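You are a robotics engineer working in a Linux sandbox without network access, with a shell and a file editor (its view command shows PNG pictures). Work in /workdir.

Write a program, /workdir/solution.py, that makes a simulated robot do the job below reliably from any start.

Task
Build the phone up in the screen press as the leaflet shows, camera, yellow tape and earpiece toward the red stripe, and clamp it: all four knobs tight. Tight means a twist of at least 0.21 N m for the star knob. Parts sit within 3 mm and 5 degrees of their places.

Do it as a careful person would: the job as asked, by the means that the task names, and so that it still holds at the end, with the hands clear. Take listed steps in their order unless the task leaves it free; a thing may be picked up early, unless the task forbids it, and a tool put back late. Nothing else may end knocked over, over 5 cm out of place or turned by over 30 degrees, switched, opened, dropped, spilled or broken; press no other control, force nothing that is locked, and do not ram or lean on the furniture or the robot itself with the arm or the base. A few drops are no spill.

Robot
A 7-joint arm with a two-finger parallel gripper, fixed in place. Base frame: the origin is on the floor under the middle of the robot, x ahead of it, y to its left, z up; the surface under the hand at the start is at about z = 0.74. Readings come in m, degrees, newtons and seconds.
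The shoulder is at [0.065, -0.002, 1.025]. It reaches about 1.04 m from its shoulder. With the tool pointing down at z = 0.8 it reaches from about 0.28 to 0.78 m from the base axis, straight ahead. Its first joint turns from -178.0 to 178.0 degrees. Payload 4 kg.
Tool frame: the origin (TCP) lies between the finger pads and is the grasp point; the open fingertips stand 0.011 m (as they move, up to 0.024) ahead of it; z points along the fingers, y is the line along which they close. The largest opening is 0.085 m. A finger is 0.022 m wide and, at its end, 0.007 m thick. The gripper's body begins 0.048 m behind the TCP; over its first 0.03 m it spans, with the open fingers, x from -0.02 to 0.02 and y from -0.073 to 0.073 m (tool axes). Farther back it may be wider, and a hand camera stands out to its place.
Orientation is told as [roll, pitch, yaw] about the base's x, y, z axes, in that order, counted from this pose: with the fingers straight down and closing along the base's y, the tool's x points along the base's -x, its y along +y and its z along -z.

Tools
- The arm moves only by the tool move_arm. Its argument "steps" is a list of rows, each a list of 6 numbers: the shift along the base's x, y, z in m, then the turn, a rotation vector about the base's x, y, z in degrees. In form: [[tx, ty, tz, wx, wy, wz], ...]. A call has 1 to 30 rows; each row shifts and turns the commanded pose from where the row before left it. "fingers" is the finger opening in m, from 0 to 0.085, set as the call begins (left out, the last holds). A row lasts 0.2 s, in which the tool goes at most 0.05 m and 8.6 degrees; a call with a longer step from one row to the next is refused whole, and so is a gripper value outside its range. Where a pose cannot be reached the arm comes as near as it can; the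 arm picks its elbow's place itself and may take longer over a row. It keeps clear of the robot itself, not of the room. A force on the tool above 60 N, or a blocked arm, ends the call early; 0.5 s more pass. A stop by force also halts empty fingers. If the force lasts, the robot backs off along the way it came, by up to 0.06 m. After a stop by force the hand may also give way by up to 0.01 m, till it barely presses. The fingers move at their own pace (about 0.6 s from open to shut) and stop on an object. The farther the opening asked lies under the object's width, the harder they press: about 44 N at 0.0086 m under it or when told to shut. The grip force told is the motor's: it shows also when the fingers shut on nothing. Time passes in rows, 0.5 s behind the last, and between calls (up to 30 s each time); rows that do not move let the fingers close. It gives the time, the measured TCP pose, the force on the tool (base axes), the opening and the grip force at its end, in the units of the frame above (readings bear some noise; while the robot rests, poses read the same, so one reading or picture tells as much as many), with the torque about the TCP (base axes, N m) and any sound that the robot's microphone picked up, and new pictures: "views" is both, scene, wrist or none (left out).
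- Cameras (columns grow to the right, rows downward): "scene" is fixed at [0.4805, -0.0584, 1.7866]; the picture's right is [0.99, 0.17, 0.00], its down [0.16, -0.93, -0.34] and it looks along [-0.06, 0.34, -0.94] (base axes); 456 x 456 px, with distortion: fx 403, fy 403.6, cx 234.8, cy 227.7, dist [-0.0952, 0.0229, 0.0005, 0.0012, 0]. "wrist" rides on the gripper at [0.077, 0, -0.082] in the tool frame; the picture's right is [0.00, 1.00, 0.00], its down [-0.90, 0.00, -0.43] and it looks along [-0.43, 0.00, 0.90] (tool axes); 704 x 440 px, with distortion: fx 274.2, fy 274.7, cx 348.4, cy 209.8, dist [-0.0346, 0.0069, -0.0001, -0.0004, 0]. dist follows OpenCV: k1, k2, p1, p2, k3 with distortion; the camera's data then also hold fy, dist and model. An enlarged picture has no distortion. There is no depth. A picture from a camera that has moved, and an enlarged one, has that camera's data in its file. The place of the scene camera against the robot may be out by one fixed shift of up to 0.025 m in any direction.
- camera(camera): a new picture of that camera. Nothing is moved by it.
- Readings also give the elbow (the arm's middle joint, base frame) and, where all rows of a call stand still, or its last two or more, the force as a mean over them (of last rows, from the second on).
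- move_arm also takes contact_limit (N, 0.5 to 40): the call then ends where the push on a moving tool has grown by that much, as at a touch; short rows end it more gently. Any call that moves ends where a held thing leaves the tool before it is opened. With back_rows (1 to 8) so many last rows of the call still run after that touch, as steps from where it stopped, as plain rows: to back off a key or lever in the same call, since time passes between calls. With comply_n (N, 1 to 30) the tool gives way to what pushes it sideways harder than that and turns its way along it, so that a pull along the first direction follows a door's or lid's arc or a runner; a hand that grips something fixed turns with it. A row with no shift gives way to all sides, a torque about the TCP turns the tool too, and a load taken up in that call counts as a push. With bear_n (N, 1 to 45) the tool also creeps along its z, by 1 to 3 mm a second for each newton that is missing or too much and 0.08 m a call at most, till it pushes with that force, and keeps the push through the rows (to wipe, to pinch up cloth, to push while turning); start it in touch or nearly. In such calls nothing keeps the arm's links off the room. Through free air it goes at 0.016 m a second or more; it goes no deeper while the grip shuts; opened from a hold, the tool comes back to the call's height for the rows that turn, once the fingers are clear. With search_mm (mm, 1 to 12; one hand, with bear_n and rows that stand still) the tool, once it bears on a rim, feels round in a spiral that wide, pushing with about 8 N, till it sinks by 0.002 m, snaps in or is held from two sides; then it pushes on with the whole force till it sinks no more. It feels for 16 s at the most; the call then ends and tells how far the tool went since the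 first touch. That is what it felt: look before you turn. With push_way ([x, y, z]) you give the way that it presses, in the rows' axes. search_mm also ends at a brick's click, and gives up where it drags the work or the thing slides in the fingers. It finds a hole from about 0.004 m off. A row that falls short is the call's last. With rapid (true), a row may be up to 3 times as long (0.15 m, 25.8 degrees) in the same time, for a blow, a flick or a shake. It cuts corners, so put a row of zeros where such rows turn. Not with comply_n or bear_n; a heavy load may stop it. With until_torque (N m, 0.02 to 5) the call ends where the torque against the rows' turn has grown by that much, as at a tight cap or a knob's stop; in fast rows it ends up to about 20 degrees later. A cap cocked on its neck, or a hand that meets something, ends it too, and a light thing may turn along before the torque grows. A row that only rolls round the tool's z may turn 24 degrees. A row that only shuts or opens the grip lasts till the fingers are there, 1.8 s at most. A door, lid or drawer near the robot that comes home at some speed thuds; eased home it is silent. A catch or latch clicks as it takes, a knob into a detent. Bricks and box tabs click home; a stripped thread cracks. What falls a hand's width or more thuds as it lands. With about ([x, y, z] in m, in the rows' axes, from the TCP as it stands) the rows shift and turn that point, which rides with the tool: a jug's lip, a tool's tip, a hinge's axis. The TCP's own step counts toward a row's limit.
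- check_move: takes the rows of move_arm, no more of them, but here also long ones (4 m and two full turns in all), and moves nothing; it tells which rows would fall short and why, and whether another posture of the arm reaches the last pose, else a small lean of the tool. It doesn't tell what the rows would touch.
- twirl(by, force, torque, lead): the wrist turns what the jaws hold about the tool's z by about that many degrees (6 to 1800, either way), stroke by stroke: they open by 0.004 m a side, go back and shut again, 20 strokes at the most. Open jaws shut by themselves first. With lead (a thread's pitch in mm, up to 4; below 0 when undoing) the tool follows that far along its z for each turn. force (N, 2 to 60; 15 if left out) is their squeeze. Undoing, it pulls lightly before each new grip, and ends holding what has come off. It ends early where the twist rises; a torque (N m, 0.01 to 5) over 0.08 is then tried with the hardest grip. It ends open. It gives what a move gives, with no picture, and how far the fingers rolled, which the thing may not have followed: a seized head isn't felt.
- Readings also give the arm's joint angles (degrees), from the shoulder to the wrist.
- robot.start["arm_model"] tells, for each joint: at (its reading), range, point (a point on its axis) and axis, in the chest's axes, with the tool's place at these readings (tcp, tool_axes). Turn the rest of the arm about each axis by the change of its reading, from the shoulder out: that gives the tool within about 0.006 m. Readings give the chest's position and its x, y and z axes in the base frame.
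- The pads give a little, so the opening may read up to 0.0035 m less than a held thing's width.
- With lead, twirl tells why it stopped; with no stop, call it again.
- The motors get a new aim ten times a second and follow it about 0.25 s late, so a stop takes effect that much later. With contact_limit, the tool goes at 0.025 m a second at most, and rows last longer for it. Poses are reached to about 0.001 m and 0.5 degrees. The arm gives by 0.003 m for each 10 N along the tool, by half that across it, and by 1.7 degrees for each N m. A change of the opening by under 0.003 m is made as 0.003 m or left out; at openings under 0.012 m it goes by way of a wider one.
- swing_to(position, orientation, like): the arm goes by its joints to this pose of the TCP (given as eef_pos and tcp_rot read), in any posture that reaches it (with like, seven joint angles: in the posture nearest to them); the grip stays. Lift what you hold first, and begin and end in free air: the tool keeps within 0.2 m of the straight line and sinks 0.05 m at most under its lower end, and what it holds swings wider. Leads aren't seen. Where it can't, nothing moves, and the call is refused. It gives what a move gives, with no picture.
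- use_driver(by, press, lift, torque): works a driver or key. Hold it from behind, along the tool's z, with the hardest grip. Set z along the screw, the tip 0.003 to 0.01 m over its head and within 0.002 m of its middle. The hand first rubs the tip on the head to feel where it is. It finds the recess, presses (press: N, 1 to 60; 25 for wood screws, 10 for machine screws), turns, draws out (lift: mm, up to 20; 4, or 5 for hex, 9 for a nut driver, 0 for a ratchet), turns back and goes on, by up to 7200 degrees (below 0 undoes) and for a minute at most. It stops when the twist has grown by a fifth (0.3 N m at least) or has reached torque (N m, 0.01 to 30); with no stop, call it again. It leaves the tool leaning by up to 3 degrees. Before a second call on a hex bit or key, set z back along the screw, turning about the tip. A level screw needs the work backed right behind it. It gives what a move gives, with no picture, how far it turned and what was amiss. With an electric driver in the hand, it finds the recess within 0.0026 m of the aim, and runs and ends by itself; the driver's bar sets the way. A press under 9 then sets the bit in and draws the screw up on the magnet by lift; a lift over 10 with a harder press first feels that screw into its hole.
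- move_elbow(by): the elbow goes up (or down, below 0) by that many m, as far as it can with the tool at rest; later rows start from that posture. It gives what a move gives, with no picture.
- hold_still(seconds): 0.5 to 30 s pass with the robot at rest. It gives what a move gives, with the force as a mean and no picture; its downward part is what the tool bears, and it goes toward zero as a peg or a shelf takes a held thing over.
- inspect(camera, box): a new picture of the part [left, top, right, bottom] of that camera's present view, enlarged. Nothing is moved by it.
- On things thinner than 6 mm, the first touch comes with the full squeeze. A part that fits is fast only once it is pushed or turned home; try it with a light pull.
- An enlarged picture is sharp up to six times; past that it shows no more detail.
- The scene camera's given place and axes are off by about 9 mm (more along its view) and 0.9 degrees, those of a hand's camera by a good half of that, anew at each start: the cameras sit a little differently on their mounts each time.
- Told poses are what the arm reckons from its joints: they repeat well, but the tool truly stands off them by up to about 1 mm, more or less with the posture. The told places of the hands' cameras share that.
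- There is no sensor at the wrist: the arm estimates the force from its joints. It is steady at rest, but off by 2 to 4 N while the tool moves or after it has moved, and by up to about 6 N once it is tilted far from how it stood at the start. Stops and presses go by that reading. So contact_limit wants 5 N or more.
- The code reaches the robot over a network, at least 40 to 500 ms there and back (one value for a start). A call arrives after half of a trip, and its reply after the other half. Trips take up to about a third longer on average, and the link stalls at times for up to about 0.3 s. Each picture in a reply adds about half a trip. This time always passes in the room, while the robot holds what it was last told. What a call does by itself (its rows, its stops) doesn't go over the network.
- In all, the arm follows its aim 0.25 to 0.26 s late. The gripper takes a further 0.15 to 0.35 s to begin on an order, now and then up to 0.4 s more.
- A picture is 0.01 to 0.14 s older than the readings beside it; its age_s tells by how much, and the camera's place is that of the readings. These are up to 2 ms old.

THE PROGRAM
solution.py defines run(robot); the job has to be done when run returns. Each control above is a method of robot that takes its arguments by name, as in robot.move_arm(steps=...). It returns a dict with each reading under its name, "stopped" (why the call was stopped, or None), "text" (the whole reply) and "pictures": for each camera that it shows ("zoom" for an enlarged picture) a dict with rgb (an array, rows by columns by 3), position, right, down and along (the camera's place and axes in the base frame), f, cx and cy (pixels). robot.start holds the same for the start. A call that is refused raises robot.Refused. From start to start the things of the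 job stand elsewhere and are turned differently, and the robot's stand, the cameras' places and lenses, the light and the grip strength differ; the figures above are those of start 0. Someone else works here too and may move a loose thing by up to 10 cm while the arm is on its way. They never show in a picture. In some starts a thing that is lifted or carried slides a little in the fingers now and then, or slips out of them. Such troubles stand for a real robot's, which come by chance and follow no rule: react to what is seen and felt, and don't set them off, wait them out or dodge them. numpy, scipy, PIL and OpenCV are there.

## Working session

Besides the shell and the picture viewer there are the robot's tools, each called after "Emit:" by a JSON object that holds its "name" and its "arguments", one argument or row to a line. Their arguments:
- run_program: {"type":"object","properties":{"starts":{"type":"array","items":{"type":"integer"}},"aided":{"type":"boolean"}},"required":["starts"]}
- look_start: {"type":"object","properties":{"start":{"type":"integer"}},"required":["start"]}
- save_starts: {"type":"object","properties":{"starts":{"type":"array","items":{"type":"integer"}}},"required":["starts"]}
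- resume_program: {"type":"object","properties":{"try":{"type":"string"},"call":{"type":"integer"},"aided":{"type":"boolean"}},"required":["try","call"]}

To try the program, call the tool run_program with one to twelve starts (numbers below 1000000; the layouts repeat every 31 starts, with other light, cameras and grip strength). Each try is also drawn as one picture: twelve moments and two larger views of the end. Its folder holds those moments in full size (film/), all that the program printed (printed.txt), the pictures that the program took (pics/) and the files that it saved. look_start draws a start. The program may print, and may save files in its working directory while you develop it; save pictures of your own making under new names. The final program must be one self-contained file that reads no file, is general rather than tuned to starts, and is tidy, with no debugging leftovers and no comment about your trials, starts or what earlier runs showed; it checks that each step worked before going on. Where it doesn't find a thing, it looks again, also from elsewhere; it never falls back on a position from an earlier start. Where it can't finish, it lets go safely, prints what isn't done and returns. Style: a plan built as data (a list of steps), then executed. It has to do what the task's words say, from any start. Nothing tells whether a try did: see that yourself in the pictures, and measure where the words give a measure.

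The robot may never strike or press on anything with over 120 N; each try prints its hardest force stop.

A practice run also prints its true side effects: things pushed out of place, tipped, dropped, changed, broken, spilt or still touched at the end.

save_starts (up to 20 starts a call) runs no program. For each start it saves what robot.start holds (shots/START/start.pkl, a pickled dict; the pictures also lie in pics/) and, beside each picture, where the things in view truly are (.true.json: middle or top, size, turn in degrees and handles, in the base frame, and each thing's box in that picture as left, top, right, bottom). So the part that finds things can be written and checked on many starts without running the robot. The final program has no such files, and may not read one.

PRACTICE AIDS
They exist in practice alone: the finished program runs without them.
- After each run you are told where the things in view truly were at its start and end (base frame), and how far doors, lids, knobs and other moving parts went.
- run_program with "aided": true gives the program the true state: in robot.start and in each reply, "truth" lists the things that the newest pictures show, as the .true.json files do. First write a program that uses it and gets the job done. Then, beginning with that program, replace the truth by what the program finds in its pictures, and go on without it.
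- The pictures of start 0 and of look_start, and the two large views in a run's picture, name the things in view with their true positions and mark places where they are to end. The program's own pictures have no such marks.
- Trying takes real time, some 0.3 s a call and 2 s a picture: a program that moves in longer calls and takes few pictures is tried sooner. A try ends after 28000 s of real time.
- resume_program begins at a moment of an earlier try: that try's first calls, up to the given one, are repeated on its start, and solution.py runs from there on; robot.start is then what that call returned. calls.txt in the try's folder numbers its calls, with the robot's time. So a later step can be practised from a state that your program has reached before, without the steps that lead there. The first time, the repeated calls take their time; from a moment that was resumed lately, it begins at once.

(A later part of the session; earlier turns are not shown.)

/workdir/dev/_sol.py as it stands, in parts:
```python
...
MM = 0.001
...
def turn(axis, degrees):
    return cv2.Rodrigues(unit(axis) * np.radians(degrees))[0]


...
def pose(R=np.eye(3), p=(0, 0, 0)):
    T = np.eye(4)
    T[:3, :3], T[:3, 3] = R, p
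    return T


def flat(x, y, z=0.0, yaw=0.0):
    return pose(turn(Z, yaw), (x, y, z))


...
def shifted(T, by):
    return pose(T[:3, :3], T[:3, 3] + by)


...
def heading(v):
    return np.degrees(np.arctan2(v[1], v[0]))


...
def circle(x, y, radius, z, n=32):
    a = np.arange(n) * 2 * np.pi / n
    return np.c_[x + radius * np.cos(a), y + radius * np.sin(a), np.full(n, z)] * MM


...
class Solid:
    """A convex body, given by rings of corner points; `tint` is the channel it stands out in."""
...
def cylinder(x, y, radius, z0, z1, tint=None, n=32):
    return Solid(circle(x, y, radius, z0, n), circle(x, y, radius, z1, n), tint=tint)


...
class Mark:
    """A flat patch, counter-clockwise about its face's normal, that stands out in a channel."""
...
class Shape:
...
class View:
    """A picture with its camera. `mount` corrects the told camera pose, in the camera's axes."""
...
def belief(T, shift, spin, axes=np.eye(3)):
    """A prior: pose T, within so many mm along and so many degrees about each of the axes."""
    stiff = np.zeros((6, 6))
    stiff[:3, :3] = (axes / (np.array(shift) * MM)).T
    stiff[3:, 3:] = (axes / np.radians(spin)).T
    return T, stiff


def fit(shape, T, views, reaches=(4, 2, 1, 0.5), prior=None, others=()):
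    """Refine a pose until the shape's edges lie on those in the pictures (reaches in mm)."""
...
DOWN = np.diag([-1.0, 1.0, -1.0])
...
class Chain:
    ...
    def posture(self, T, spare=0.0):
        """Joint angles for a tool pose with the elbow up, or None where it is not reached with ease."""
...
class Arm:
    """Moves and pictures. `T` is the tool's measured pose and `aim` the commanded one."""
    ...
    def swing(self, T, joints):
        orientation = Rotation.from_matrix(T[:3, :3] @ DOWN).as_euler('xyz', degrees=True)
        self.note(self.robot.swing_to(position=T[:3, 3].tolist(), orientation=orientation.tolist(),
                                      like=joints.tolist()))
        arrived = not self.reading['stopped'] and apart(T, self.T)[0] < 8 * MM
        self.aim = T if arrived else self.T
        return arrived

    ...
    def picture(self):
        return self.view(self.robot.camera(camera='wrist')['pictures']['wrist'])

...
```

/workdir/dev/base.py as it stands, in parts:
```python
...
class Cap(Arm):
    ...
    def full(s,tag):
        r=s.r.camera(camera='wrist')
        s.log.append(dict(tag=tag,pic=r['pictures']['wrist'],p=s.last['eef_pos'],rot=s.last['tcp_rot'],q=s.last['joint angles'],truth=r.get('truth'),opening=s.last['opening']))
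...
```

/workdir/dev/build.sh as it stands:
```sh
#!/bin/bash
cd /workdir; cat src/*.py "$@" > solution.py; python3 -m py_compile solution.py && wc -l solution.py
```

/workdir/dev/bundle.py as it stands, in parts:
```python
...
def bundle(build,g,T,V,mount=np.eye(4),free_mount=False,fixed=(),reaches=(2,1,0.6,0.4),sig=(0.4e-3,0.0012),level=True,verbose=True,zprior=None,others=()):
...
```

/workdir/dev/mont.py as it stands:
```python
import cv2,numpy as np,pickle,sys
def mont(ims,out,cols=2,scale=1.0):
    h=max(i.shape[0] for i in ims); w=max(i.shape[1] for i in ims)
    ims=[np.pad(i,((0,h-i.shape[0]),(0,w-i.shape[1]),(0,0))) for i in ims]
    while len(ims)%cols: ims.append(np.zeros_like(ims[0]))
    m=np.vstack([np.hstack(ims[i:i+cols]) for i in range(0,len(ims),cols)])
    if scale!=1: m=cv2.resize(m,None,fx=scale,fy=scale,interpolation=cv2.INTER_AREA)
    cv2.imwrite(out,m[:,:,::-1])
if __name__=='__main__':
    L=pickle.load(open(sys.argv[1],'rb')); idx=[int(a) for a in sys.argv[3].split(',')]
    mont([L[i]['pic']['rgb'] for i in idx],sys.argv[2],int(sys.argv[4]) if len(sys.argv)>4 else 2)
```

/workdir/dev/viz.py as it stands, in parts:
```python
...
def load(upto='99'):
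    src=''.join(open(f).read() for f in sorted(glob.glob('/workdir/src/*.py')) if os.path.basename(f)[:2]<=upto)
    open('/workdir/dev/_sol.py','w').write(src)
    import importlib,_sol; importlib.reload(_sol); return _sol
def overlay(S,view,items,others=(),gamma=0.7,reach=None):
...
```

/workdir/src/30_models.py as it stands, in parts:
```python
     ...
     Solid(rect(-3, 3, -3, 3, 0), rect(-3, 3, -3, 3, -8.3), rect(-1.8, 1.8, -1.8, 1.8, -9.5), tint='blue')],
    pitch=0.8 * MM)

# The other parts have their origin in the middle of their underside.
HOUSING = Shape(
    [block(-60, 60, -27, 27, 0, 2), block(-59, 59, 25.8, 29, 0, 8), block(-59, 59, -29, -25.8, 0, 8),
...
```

View /workdir/dev/m.png

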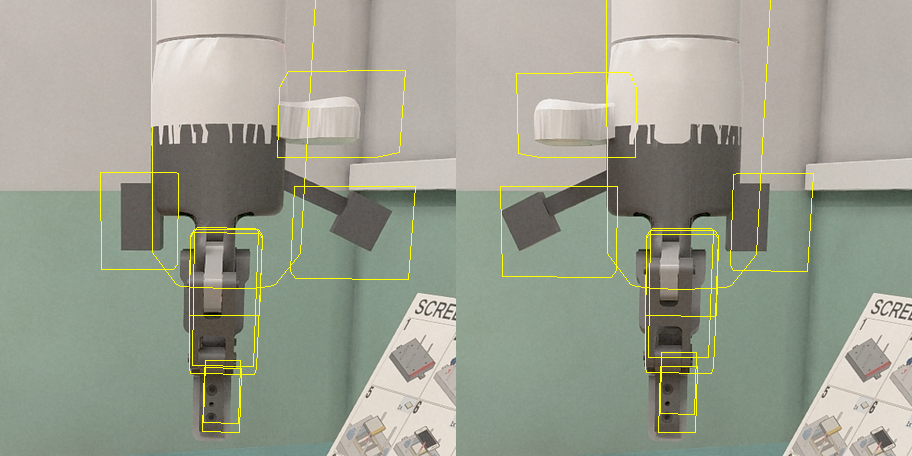

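View /workdir/dev/m2.png

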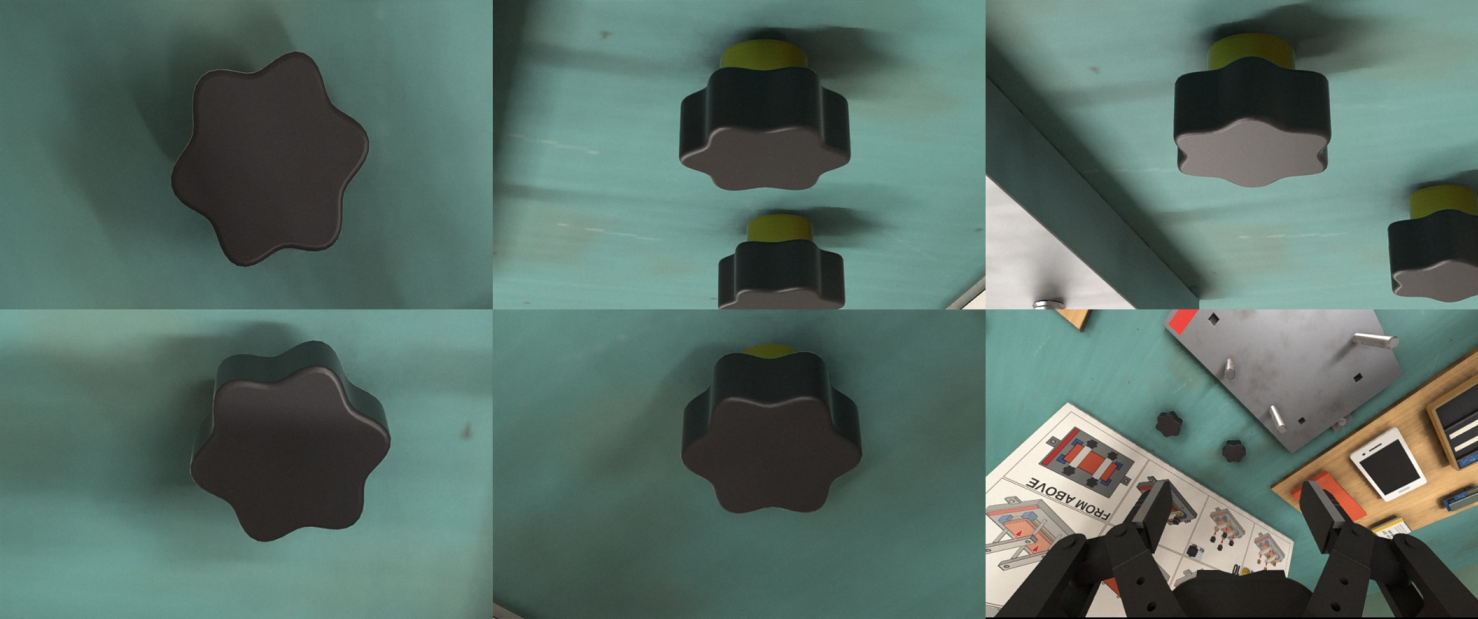

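```bash
cd /workdir; cat > dev/meas6.py <<'EOF'
import sys; sys.path.insert(0,'/workdir/dev')
from viz import *
S=load('59'); from _sol import *
from bundle import bundle
np.set_printoptions(suppress=True,precision=4,linewidth=150)
L=pickle.load(open('runs/009_start13/log.pkl','rb'))
V=[View(l['view']) for l in L[2:7]]
def star(R,A,B,z,deg):
    a=np.radians(deg); r=R+A*np.cos(6*a)+B*np.cos(12*a); return np.c_[r*np.cos(a),r*np.sin(a),0*a+z]*MM
def knob(g):
    R,A,B,z0,z1,hub,c=g
    sol=[]
    for k in range(3):
        d=np.r_[np.arange(-15,16,5),np.arange(165,196,5)]+60*k
        sol.append(Solid(star(R-c,A,B,z0,d),star(R,A,B,z0+c,d),star(R,A,B,z1-c,d),star(R-c,A,B,z1,d),tint='dark'))
    sol+=[cylinder(0,0,R-A,z0,z1,n=12),cylinder(0,0,hub,0,z0,'yellow',24)]
    return Shape(sol,[Mark(star(R-c/3,A,B,z1,np.arange(0,360,5)),'any')],pitch=.7*MM)
g0=[13,1.5,0,8,20,7.5,.6]; best=None
for yaw in range(0,60,10):
    f=fit(knob(g0),flat(.525,.332,.74,yaw),V[:1],(5,4,3,2,1))
    if best is None or f.score>best.score: best=f
print(best.score,best.T[:3,3])
T=flat(.525,.332,.74,heading(best.T[:3,0]))
for v in V:
    f=max((fit(knob(g0),shifted(T,[a,b,0]),[v],(4,3,2,1),prior=belief(T,(9,9,3),(.1,.1,5))) for a in(-.004,0,.004) for b in (-.004,0,.004)),key=lambda f:f.score); print(f.score,f.T[:3,3]-T[:3,3]); v.told=shifted(v.told,T[:3,3]-f.T[:3,3])
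g,T,_,D=bundle(knob,g0,T,V,sig=(4e-3,.004),fixed=(4,6),reaches=(1,.8,.5,.4,.3),zprior=.74)
mont([overlay(S,v,[(knob(g),T)],reach=1)[:,150:550] for v in V[:4]],'dev/m.png',4)
EOF
python3 dev/meas6.py
```

```text
0.8544303797468354 [0.5289 0.3292 0.7356]
0.7762237762237763 [ 0.0026 -0.003  -0.0041]
0.14779874213836477 [ 0.0065  0.0012 -0.0001]
0.10725552050473186 [-0.004  -0.0023  0.0013]
0.6538461538461539 [-0.0002 -0.0059 -0.0053]
0.603225806451613 [-0.005  -0.0039 -0.0066]
g [13.24, 1.47, 0.01, 8.83, 20.0, 7.39, 0.6]
T [0.5254 0.3325 0.74  ] yaw 1.5 tilt 0.01 med px 0.78 inl 0.55
```

View /workdir/dev/m.png

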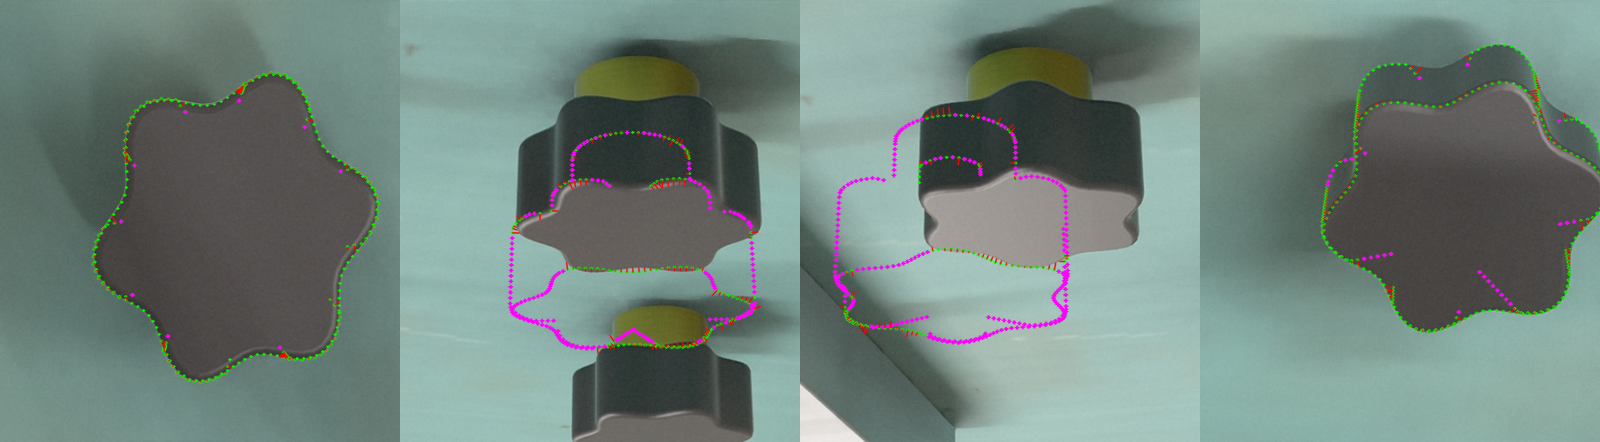

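```bash
cd /workdir; python3 - <<'EOF'
s=open('src/30_models.py').read()
s=s.replace('''pitch=0.8 * MM)


'''+'''EOFMARK''','')
s=s.rstrip('\n')+'''


def _star(degrees, z, inset=0.0):
    a = np.radians(degrees)
    radius = 13.2 + 1.47 * np.cos(6 * a) - inset
    return np.c_[radius * np.cos(a), radius * np.sin(a), np.full(len(a), z)] * MM


def _star_piece(degrees):
    return Solid(_star(degrees, 8.5, 0.5), _star(degrees, 9), _star(degrees, 19.5), _star(degrees, 20, 0.5),
                 tint='dark')


_LOBE = np.array([-25, -12, -6, 0, 6, 12, 25])
KNOB = Shape(
    [_star_piece(np.r_[_LOBE, _LOBE + 180] + k) for k in (0, 60, 120)]
    + [_star_piece(np.r_[25:360:60, 35:360:60]), cylinder(0, 0, 7.4, 0, 8.5, 'yellow', 24)],
    [Mark(circle(0, 0, 7.4, 0)[::-1], 'any')], pitch=0.9 * MM)


'''
open('src/30_models.py','w').write(s)
EOF
cat > dev/rec.py <<'EOF'
import pickle
LOG=[]
_view=Arm.view
def _logged(self,picture):
    LOG.append(dict(pic=picture,T=self.T,opening=self.opening,mount=self.mount,tag=TAG[0],t=self.reading['t'])); return _view(self,picture)
TAG=['']
Arm.view=_logged
def save(): pickle.dump(LOG,open('log.pkl','wb'))
np.set_printoptions(suppress=True,precision=2,linewidth=170)
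EOF
cat > dev/t2.py <<'EOF'
def run(robot):
    a=Arm(robot); TAG[0]='survey'
    az=np.arange(-25,90,18.0)
    if abs(az[0]-a.joints[0])>abs(az[-1]-a.joints[0]): az=az[::-1]
    for k in az:
        T=pose(turn(Z,k-90)@DOWN,a.chain.shoulder*[1,1,0]+turn(Z,k)@[0.52,0,1.04])
        a.swing(T,a.chain.posture(T)); a.picture()
    save()
EOF
dev/build.sh dev/rec.py dev/t2.py
```

```text
742 solution.py
```

Emit:
{"name": "run_program", "arguments": {
  "starts": [0,3,5,11]
}}

```text
start 0: the program ran to its end; ended at 13 s after 14 calls; force stops 0; side effects: none; picture: runs/010_start0/film.png
truly, at the start (base frame, m): gold phone housing middle [0.224, 0.453, 0.76], turned -53.0 degrees; blue logic board middle [0.16, 0.588, 0.758], turned -53.0 degrees; flat phone battery middle [0.248, 0.654, 0.758], turned -53.0 degrees; new phone screen middle [0.296, 0.507, 0.758], turned -53.0 degrees; orange pressure pad middle [0.368, 0.561, 0.76], turned -53.0 degrees; blue corner stop middle [0.686, 0.339, 0.751], turned 125.0 degrees; blue corner stop middle [0.725, -0.015, 0.751], turned -98.0 degrees; blue corner stop middle [0.44, 0.233, 0.746], turned -54.0 degrees; blue corner stop middle [0.728, 0.164, 0.759], turned -168.0 degrees; clamp bar middle [0.624, 0.26, 0.761], turned -45.0 degrees; clamp bar middle [0.663, 0.22, 0.761], turned -45.0 degrees; yellow spacer middle [0.537, 0.495, 0.745], turned -157.0 degrees; yellow spacer middle [0.615, 0.454, 0.745], turned -51.0 degrees; yellow spacer middle [0.54, 0.049, 0.745], turned 53.0 degrees; yellow spacer middle [0.472, 0.114, 0.745], turned 92.0 degrees; star knob middle [0.893, 0.102, 0.75], turned -105.0 degrees
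truly, at the end (base frame, m): gold phone housing middle [0.224, 0.453, 0.76], turned -53.0 degrees; blue logic board middle [0.16, 0.588, 0.758], turned -53.0 degrees; flat phone battery middle [0.248, 0.654, 0.758], turned -53.0 degrees; new phone screen middle [0.296, 0.507, 0.758], turned -53.0 degrees; orange pressure pad middle [0.368, 0.561, 0.76], turned -53.0 degrees; blue corner stop middle [0.686, 0.339, 0.751], turned 125.0 degrees; blue corner stop middle [0.725, -0.015, 0.751], turned -98.0 degrees; blue corner stop middle [0.44, 0.233, 0.746], turned -54.0 degrees; blue corner stop middle [0.728, 0.164, 0.759], turned -168.0 degrees; clamp bar middle [0.624, 0.26, 0.761], turned -45.0 degrees; clamp bar middle [0.663, 0.22, 0.761], turned -45.0 degrees; yellow spacer middle [0.537, 0.495, 0.745], turned -157.0 degrees; yellow spacer middle [0.615, 0.454, 0.745], turned -51.0 degrees; yellow spacer middle [0.54, 0.049, 0.745], turned 53.0 degrees; yellow spacer middle [0.472, 0.114, 0.745], turned 92.0 degrees; star knob middle [0.893, 0.102, 0.75], turned -105.0 degrees

start 3: the program ran to its end; ended at 24 s after 14 calls; force stops 0; side effects: none; picture: runs/010_start3/film.png
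truly, at the start (base frame, m): gold phone housing middle [0.21, 0.379, 0.76], turned -46.0 degrees; blue logic board middle [0.128, 0.505, 0.758], turned -46.0 degrees; flat phone battery middle [0.207, 0.582, 0.758], turned -46.0 degrees; new phone screen middle [0.274, 0.442, 0.758], turned -46.0 degrees; orange pressure pad middle [0.339, 0.504, 0.76], turned -46.0 degrees; blue corner stop middle [0.715, 0.24, 0.751], turned 62.0 degrees; blue corner stop middle [0.593, -0.049, 0.759], turned -21.0 degrees; blue corner stop middle [0.435, 0.149, 0.751], turned 91.0 degrees; blue corner stop middle [0.511, -0.015, 0.746], turned -14.0 degrees; clamp bar middle [0.624, 0.189, 0.761], turned -45.0 degrees; clamp bar middle [0.663, 0.15, 0.761], turned -45.0 degrees; yellow spacer middle [0.75, -0.118, 0.745], turned -87.0 degrees; yellow spacer middle [0.483, 0.137, 0.745], turned -112.0 degrees; yellow spacer middle [0.873, -0.051, 0.745], turned 27.0 degrees; yellow spacer middle [0.754, -0.047, 0.75], turned 14.0 degrees; star knob middle [0.346, 0.201, 0.75], turned -97.0 degrees
truly, at the end (base frame, m): gold phone housing middle [0.21, 0.379, 0.76], turned -46.0 degrees; blue logic board middle [0.128, 0.505, 0.758], turned -46.0 degrees; flat phone battery middle [0.207, 0.582, 0.758], turned -46.0 degrees; new phone screen middle [0.274, 0.442, 0.758], turned -46.0 degrees; orange pressure pad middle [0.339, 0.504, 0.76], turned -46.0 degrees; blue corner stop middle [0.715, 0.24, 0.751], turned 62.0 degrees; blue corner stop middle [0.593, -0.049, 0.759], turned -21.0 degrees; blue corner stop middle [0.435, 0.149, 0.751], turned 91.0 degrees; blue corner stop middle [0.511, -0.015, 0.746], turned -14.0 degrees; clamp bar middle [0.624, 0.189, 0.761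], turned -45.0 degrees; clamp bar middle [0.663, 0.15, 0.761], turned -45.0 degrees; yellow spacer middle [0.75, -0.118, 0.745], turned -87.0 degrees; yellow spacer middle [0.483, 0.137, 0.745], turned -112.0 degrees; yellow spacer middle [0.873, -0.051, 0.745], turned 27.0 degrees; yellow spacer middle [0.754, -0.047, 0.75], turned 14.0 degrees; star knob middle [0.346, 0.201, 0.75], turned -97.0 degrees

start 5: the program ran to its end; ended at 16 s after 14 calls; force stops 0; side effects: none; picture: runs/010_start5/film.png
truly, at the start (base frame, m): gold phone housing middle [0.19, 0.412, 0.76], turned -40.0 degrees; blue logic board middle [0.097, 0.529, 0.758], turned -40.0 degrees; flat phone battery middle [0.167, 0.613, 0.758], turned -40.0 degrees; new phone screen middle [0.248, 0.481, 0.758], turned -40.0 degrees; orange pressure pad middle [0.306, 0.55, 0.76], turned -40.0 degrees; blue corner stop middle [0.649, 0.001, 0.759], turned 133.0 degrees; blue corner stop middle [0.299, 0.267, 0.751], turned 19.0 degrees; blue corner stop middle [0.427, 0.098, 0.751], turned -120.0 degrees; blue corner stop middle [0.538, 0.337, 0.746], turned -143.0 degrees; clamp bar middle [0.553, 0.26, 0.761], turned -45.0 degrees; clamp bar middle [0.593, 0.221, 0.761], turned -45.0 degrees; yellow spacer middle [0.772, 0.16, 0.753], turned -142.0 degrees; yellow spacer middle [0.651, 0.139, 0.753], turned 4.0 degrees; yellow spacer middle [0.724, 0.017, 0.745], turned -17.0 degrees; yellow spacer middle [0.739, 0.32, 0.745], turned -4.0 degrees; star knob middle [0.677, 0.3, 0.754], turned 138.0 degrees
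truly, at the end (base frame, m): blue corner stop middle [0.649, 0.001, 0.759], turned 133.0 degrees; blue corner stop middle [0.538, 0.337, 0.746], turned -143.0 degrees; clamp bar middle [0.553, 0.26, 0.761], turned -45.0 degrees; clamp bar middle [0.593, 0.221, 0.761], turned -45.0 degrees; yellow spacer middle [0.772, 0.16, 0.753], turned -142.0 degrees; yellow spacer middle [0.651, 0.139, 0.753], turned 4.0 degrees; yellow spacer middle [0.724, 0.017, 0.745], turned -17.0 degrees; yellow spacer middle [0.739, 0.32, 0.745], turned -4.0 degrees; star knob middle [0.677, 0.3, 0.754], turned 138.0 degrees; star knob middle [0.722, 0.244, 0.75], turned -82.0 degrees; star knob middle [0.635, -0.08, 0.75], turned -171.0 degrees

start 11: the program ran to its end; ended at 16 s after 14 calls; force stops 0; side effects: none; picture: runs/010_start11/film.png
truly, at the start (base frame, m): gold phone housing middle [0.245, 0.451, 0.76], turned -48.0 degrees; blue logic board middle [0.169, 0.58, 0.758], turned -48.0 degrees; flat phone battery middle [0.251, 0.654, 0.758], turned -48.0 degrees; new phone screen middle [0.312, 0.511, 0.758], turned -48.0 degrees; orange pressure pad middle [0.379, 0.571, 0.76], turned -48.0 degrees; blue corner stop middle [0.888, 0.038, 0.751], turned 170.0 degrees; blue corner stop middle [0.456, 0.24, 0.751], turned -13.0 degrees; blue corner stop middle [0.588, 0.14, 0.754], turned 171.0 degrees; blue corner stop middle [0.709, -0.09, 0.749], turned -67.0 degrees; clamp bar middle [0.659, 0.225, 0.761], turned -45.0 degrees; clamp bar middle [0.699, 0.185, 0.761], turned -45.0 degrees; yellow spacer middle [0.621, 0.378, 0.745], turned 3.0 degrees; yellow spacer middle [0.826, 0.126, 0.753], turned -29.0 degrees; yellow spacer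 middle [0.602, 0.239, 0.747], turned 170.0 degrees; yellow spacer middle [0.748, 0.16, 0.753], turned 146.0 degrees; star knob middle [0.656, 0.092, 0.758], turned 102.0 degrees
truly, at the end (base frame, m): gold phone housing middle [0.245, 0.451, 0.76], turned -48.0 degrees; blue logic board middle [0.169, 0.58, 0.758], turned -48.0 degrees; flat phone battery middle [0.251, 0.654, 0.758], turned -48.0 degrees; new phone screen middle [0.312, 0.511, 0.758], turned -48.0 degrees; orange pressure pad middle [0.379, 0.571, 0.76], turned -48.0 degrees; blue corner stop middle [0.888, 0.038, 0.751], turned 170.0 degrees; blue corner stop middle [0.456, 0.24, 0.751], turned -13.0 degrees; blue corner stop middle [0.588, 0.14, 0.754], turned 171.0 degrees; blue corner stop middle [0.709, -0.09, 0.749], turned -67.0 degrees; clamp bar middle [0.659, 0.225, 0.761], turned -45.0 degrees; clamp bar middle [0.699, 0.185, 0.761], turned -45.0 degrees; yellow spacer middle [0.621, 0.378, 0.745], turned 3.0 degrees; yellow spacer middle [0.826, 0.126, 0.753], turned -29.0 degrees; yellow spacer middle [0.602, 0.239, 0.747], turned 170.0 degrees; yellow spacer middle [0.748, 0.16, 0.753], turned 146.0 degrees; star knob middle [0.656, 0.092, 0.758], turned 102.0 degrees
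```

```bash
cd /workdir && ls -la . src dev runs | head -100 && wc -l src/*.py
```

```text
.:
total 72
drwxr-xr-x  9 agent agent  4096 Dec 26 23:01 .
drwxr-xr-x 22 root  root   4096 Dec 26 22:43 ..
drwxr-xr-x  2 agent agent  4096 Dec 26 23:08 __pycache__
drwxr-xr-x  2 agent agent  4096 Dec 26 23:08 dev
drwxr-xr-x  2 agent agent  4096 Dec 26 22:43 pics
drwxr-xr-x 14 agent agent  4096 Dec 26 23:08 runs
drwxr-xr-x 22 agent agent  4096 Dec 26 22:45 shots
-rw-r--r--  1 agent agent 30383 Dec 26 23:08 solution.py
drwxr-xr-x  2 agent agent  4096 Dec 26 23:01 src
drwxr-xr-x  3 agent agent  4096 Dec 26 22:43 start0

dev:
total 14580
drwxr-xr-x 2 agent agent    4096 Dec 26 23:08 .
drwxr-xr-x 9 agent agent    4096 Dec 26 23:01 ..
-rw-r--r-- 1 agent agent   29082 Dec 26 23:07 _sol.py
-rw-r--r-- 1 agent agent    3978 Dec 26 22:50 base.py
-rwxr-xr-x 1 agent agent     113 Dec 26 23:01 build.sh
-rw-r--r-- 1 agent agent    2782 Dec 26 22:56 bundle.py
-rw-r--r-- 1 agent agent    1127 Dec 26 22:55 grip1.py
-rw-r--r-- 1 agent agent     519 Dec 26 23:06 grip2.py
-rw-r--r-- 1 agent agent 1547028 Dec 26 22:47 leaf1.png
-rw-r--r-- 1 agent agent 1438593 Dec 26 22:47 leaf2.png
-rw-r--r-- 1 agent agent 1385704 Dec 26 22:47 leaf3.png
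-rw-r--r-- 1 agent agent  880861 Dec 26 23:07 m.png
-rw-r--r-- 1 agent agent 1047315 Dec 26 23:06 m2.png
-rw-r--r-- 1 agent agent    2039 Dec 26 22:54 meas1.py
-rw-r--r-- 1 agent agent    1268 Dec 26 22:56 meas2.py
-rw-r--r-- 1 agent agent     961 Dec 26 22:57 meas3.py
-rw-r--r-- 1 agent agent    2911 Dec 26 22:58 meas4.py
-rw-r--r-- 1 agent agent    2089 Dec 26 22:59 meas5.py
-rw-r--r-- 1 agent agent    1485 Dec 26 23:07 meas6.py
-rw-r--r-- 1 agent agent     677 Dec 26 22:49 mont.py
-rw-r--r-- 1 agent agent     440 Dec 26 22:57 mount0.pkl
-rw-r--r-- 1 agent agent     340 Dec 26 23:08 rec.py
-rw-r--r-- 1 agent agent 1928548 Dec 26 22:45 scenes_a.png
-rw-r--r-- 1 agent agent 1999140 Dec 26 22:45 scenes_b.png
-rw-r--r-- 1 agent agent 1960521 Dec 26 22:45 scenes_c.png
-rw-r--r-- 1 agent agent    2505 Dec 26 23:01 t1.py
-rw-r--r-- 1 agent agent     309 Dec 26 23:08 t2.py
-rw-r--r-- 1 agent agent    1696 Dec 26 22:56 viz.py
-rw-r--r-- 1 agent agent 2612455 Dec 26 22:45 wr_a.png

runs:
total 56
drwxr-xr-x 14 agent agent 4096 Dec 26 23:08 .
drwxr-xr-x  9 agent agent 4096 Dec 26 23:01 ..
drwxr-xr-x  3 agent agent 4096 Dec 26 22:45 002_start1
drwxr-xr-x  4 agent agent 4096 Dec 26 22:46 003_start0
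drwxr-xr-x  4 agent agent 4096 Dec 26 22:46 004_start0
drwxr-xr-x  4 agent agent 4096 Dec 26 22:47 005_start0
drwxr-xr-x  4 agent agent 4096 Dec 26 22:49 006_start0
drwxr-xr-x  4 agent agent 4096 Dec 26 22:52 007_start0
drwxr-xr-x  4 agent agent 4096 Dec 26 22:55 008_start13
drwxr-xr-x  4 agent agent 4096 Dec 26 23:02 009_start13
drwxr-xr-x  4 agent agent 4096 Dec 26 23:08 010_start0
drwxr-xr-x  4 agent agent 4096 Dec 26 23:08 010_start11
drwxr-xr-x  4 agent agent 4096 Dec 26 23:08 010_start3
drwxr-xr-x  4 agent agent 4096 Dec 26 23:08 010_start5

src:
total 44
drwxr-xr-x 2 agent agent  4096 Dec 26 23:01 .
drwxr-xr-x 9 agent agent  4096 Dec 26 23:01 ..
-rw-r--r-- 1 agent agent   656 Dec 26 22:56 00_head.py
-rw-r--r-- 1 agent agent  3944 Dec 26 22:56 10_geometry.py
-rw-r--r-- 1 agent agent 10612 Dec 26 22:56 20_vision.py
-rw-r--r-- 1 agent agent  3847 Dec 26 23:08 30_models.py
-rw-r--r-- 1 agent agent  3829 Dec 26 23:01 40_hand.py
-rw-r--r-- 1 agent agent  6846 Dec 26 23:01 50_arm.py
   23 src/00_head.py
  135 src/10_geometry.py
  240 src/20_vision.py
   84 src/30_models.py
   96 src/40_hand.py
  147 src/50_arm.py
  725 total
```

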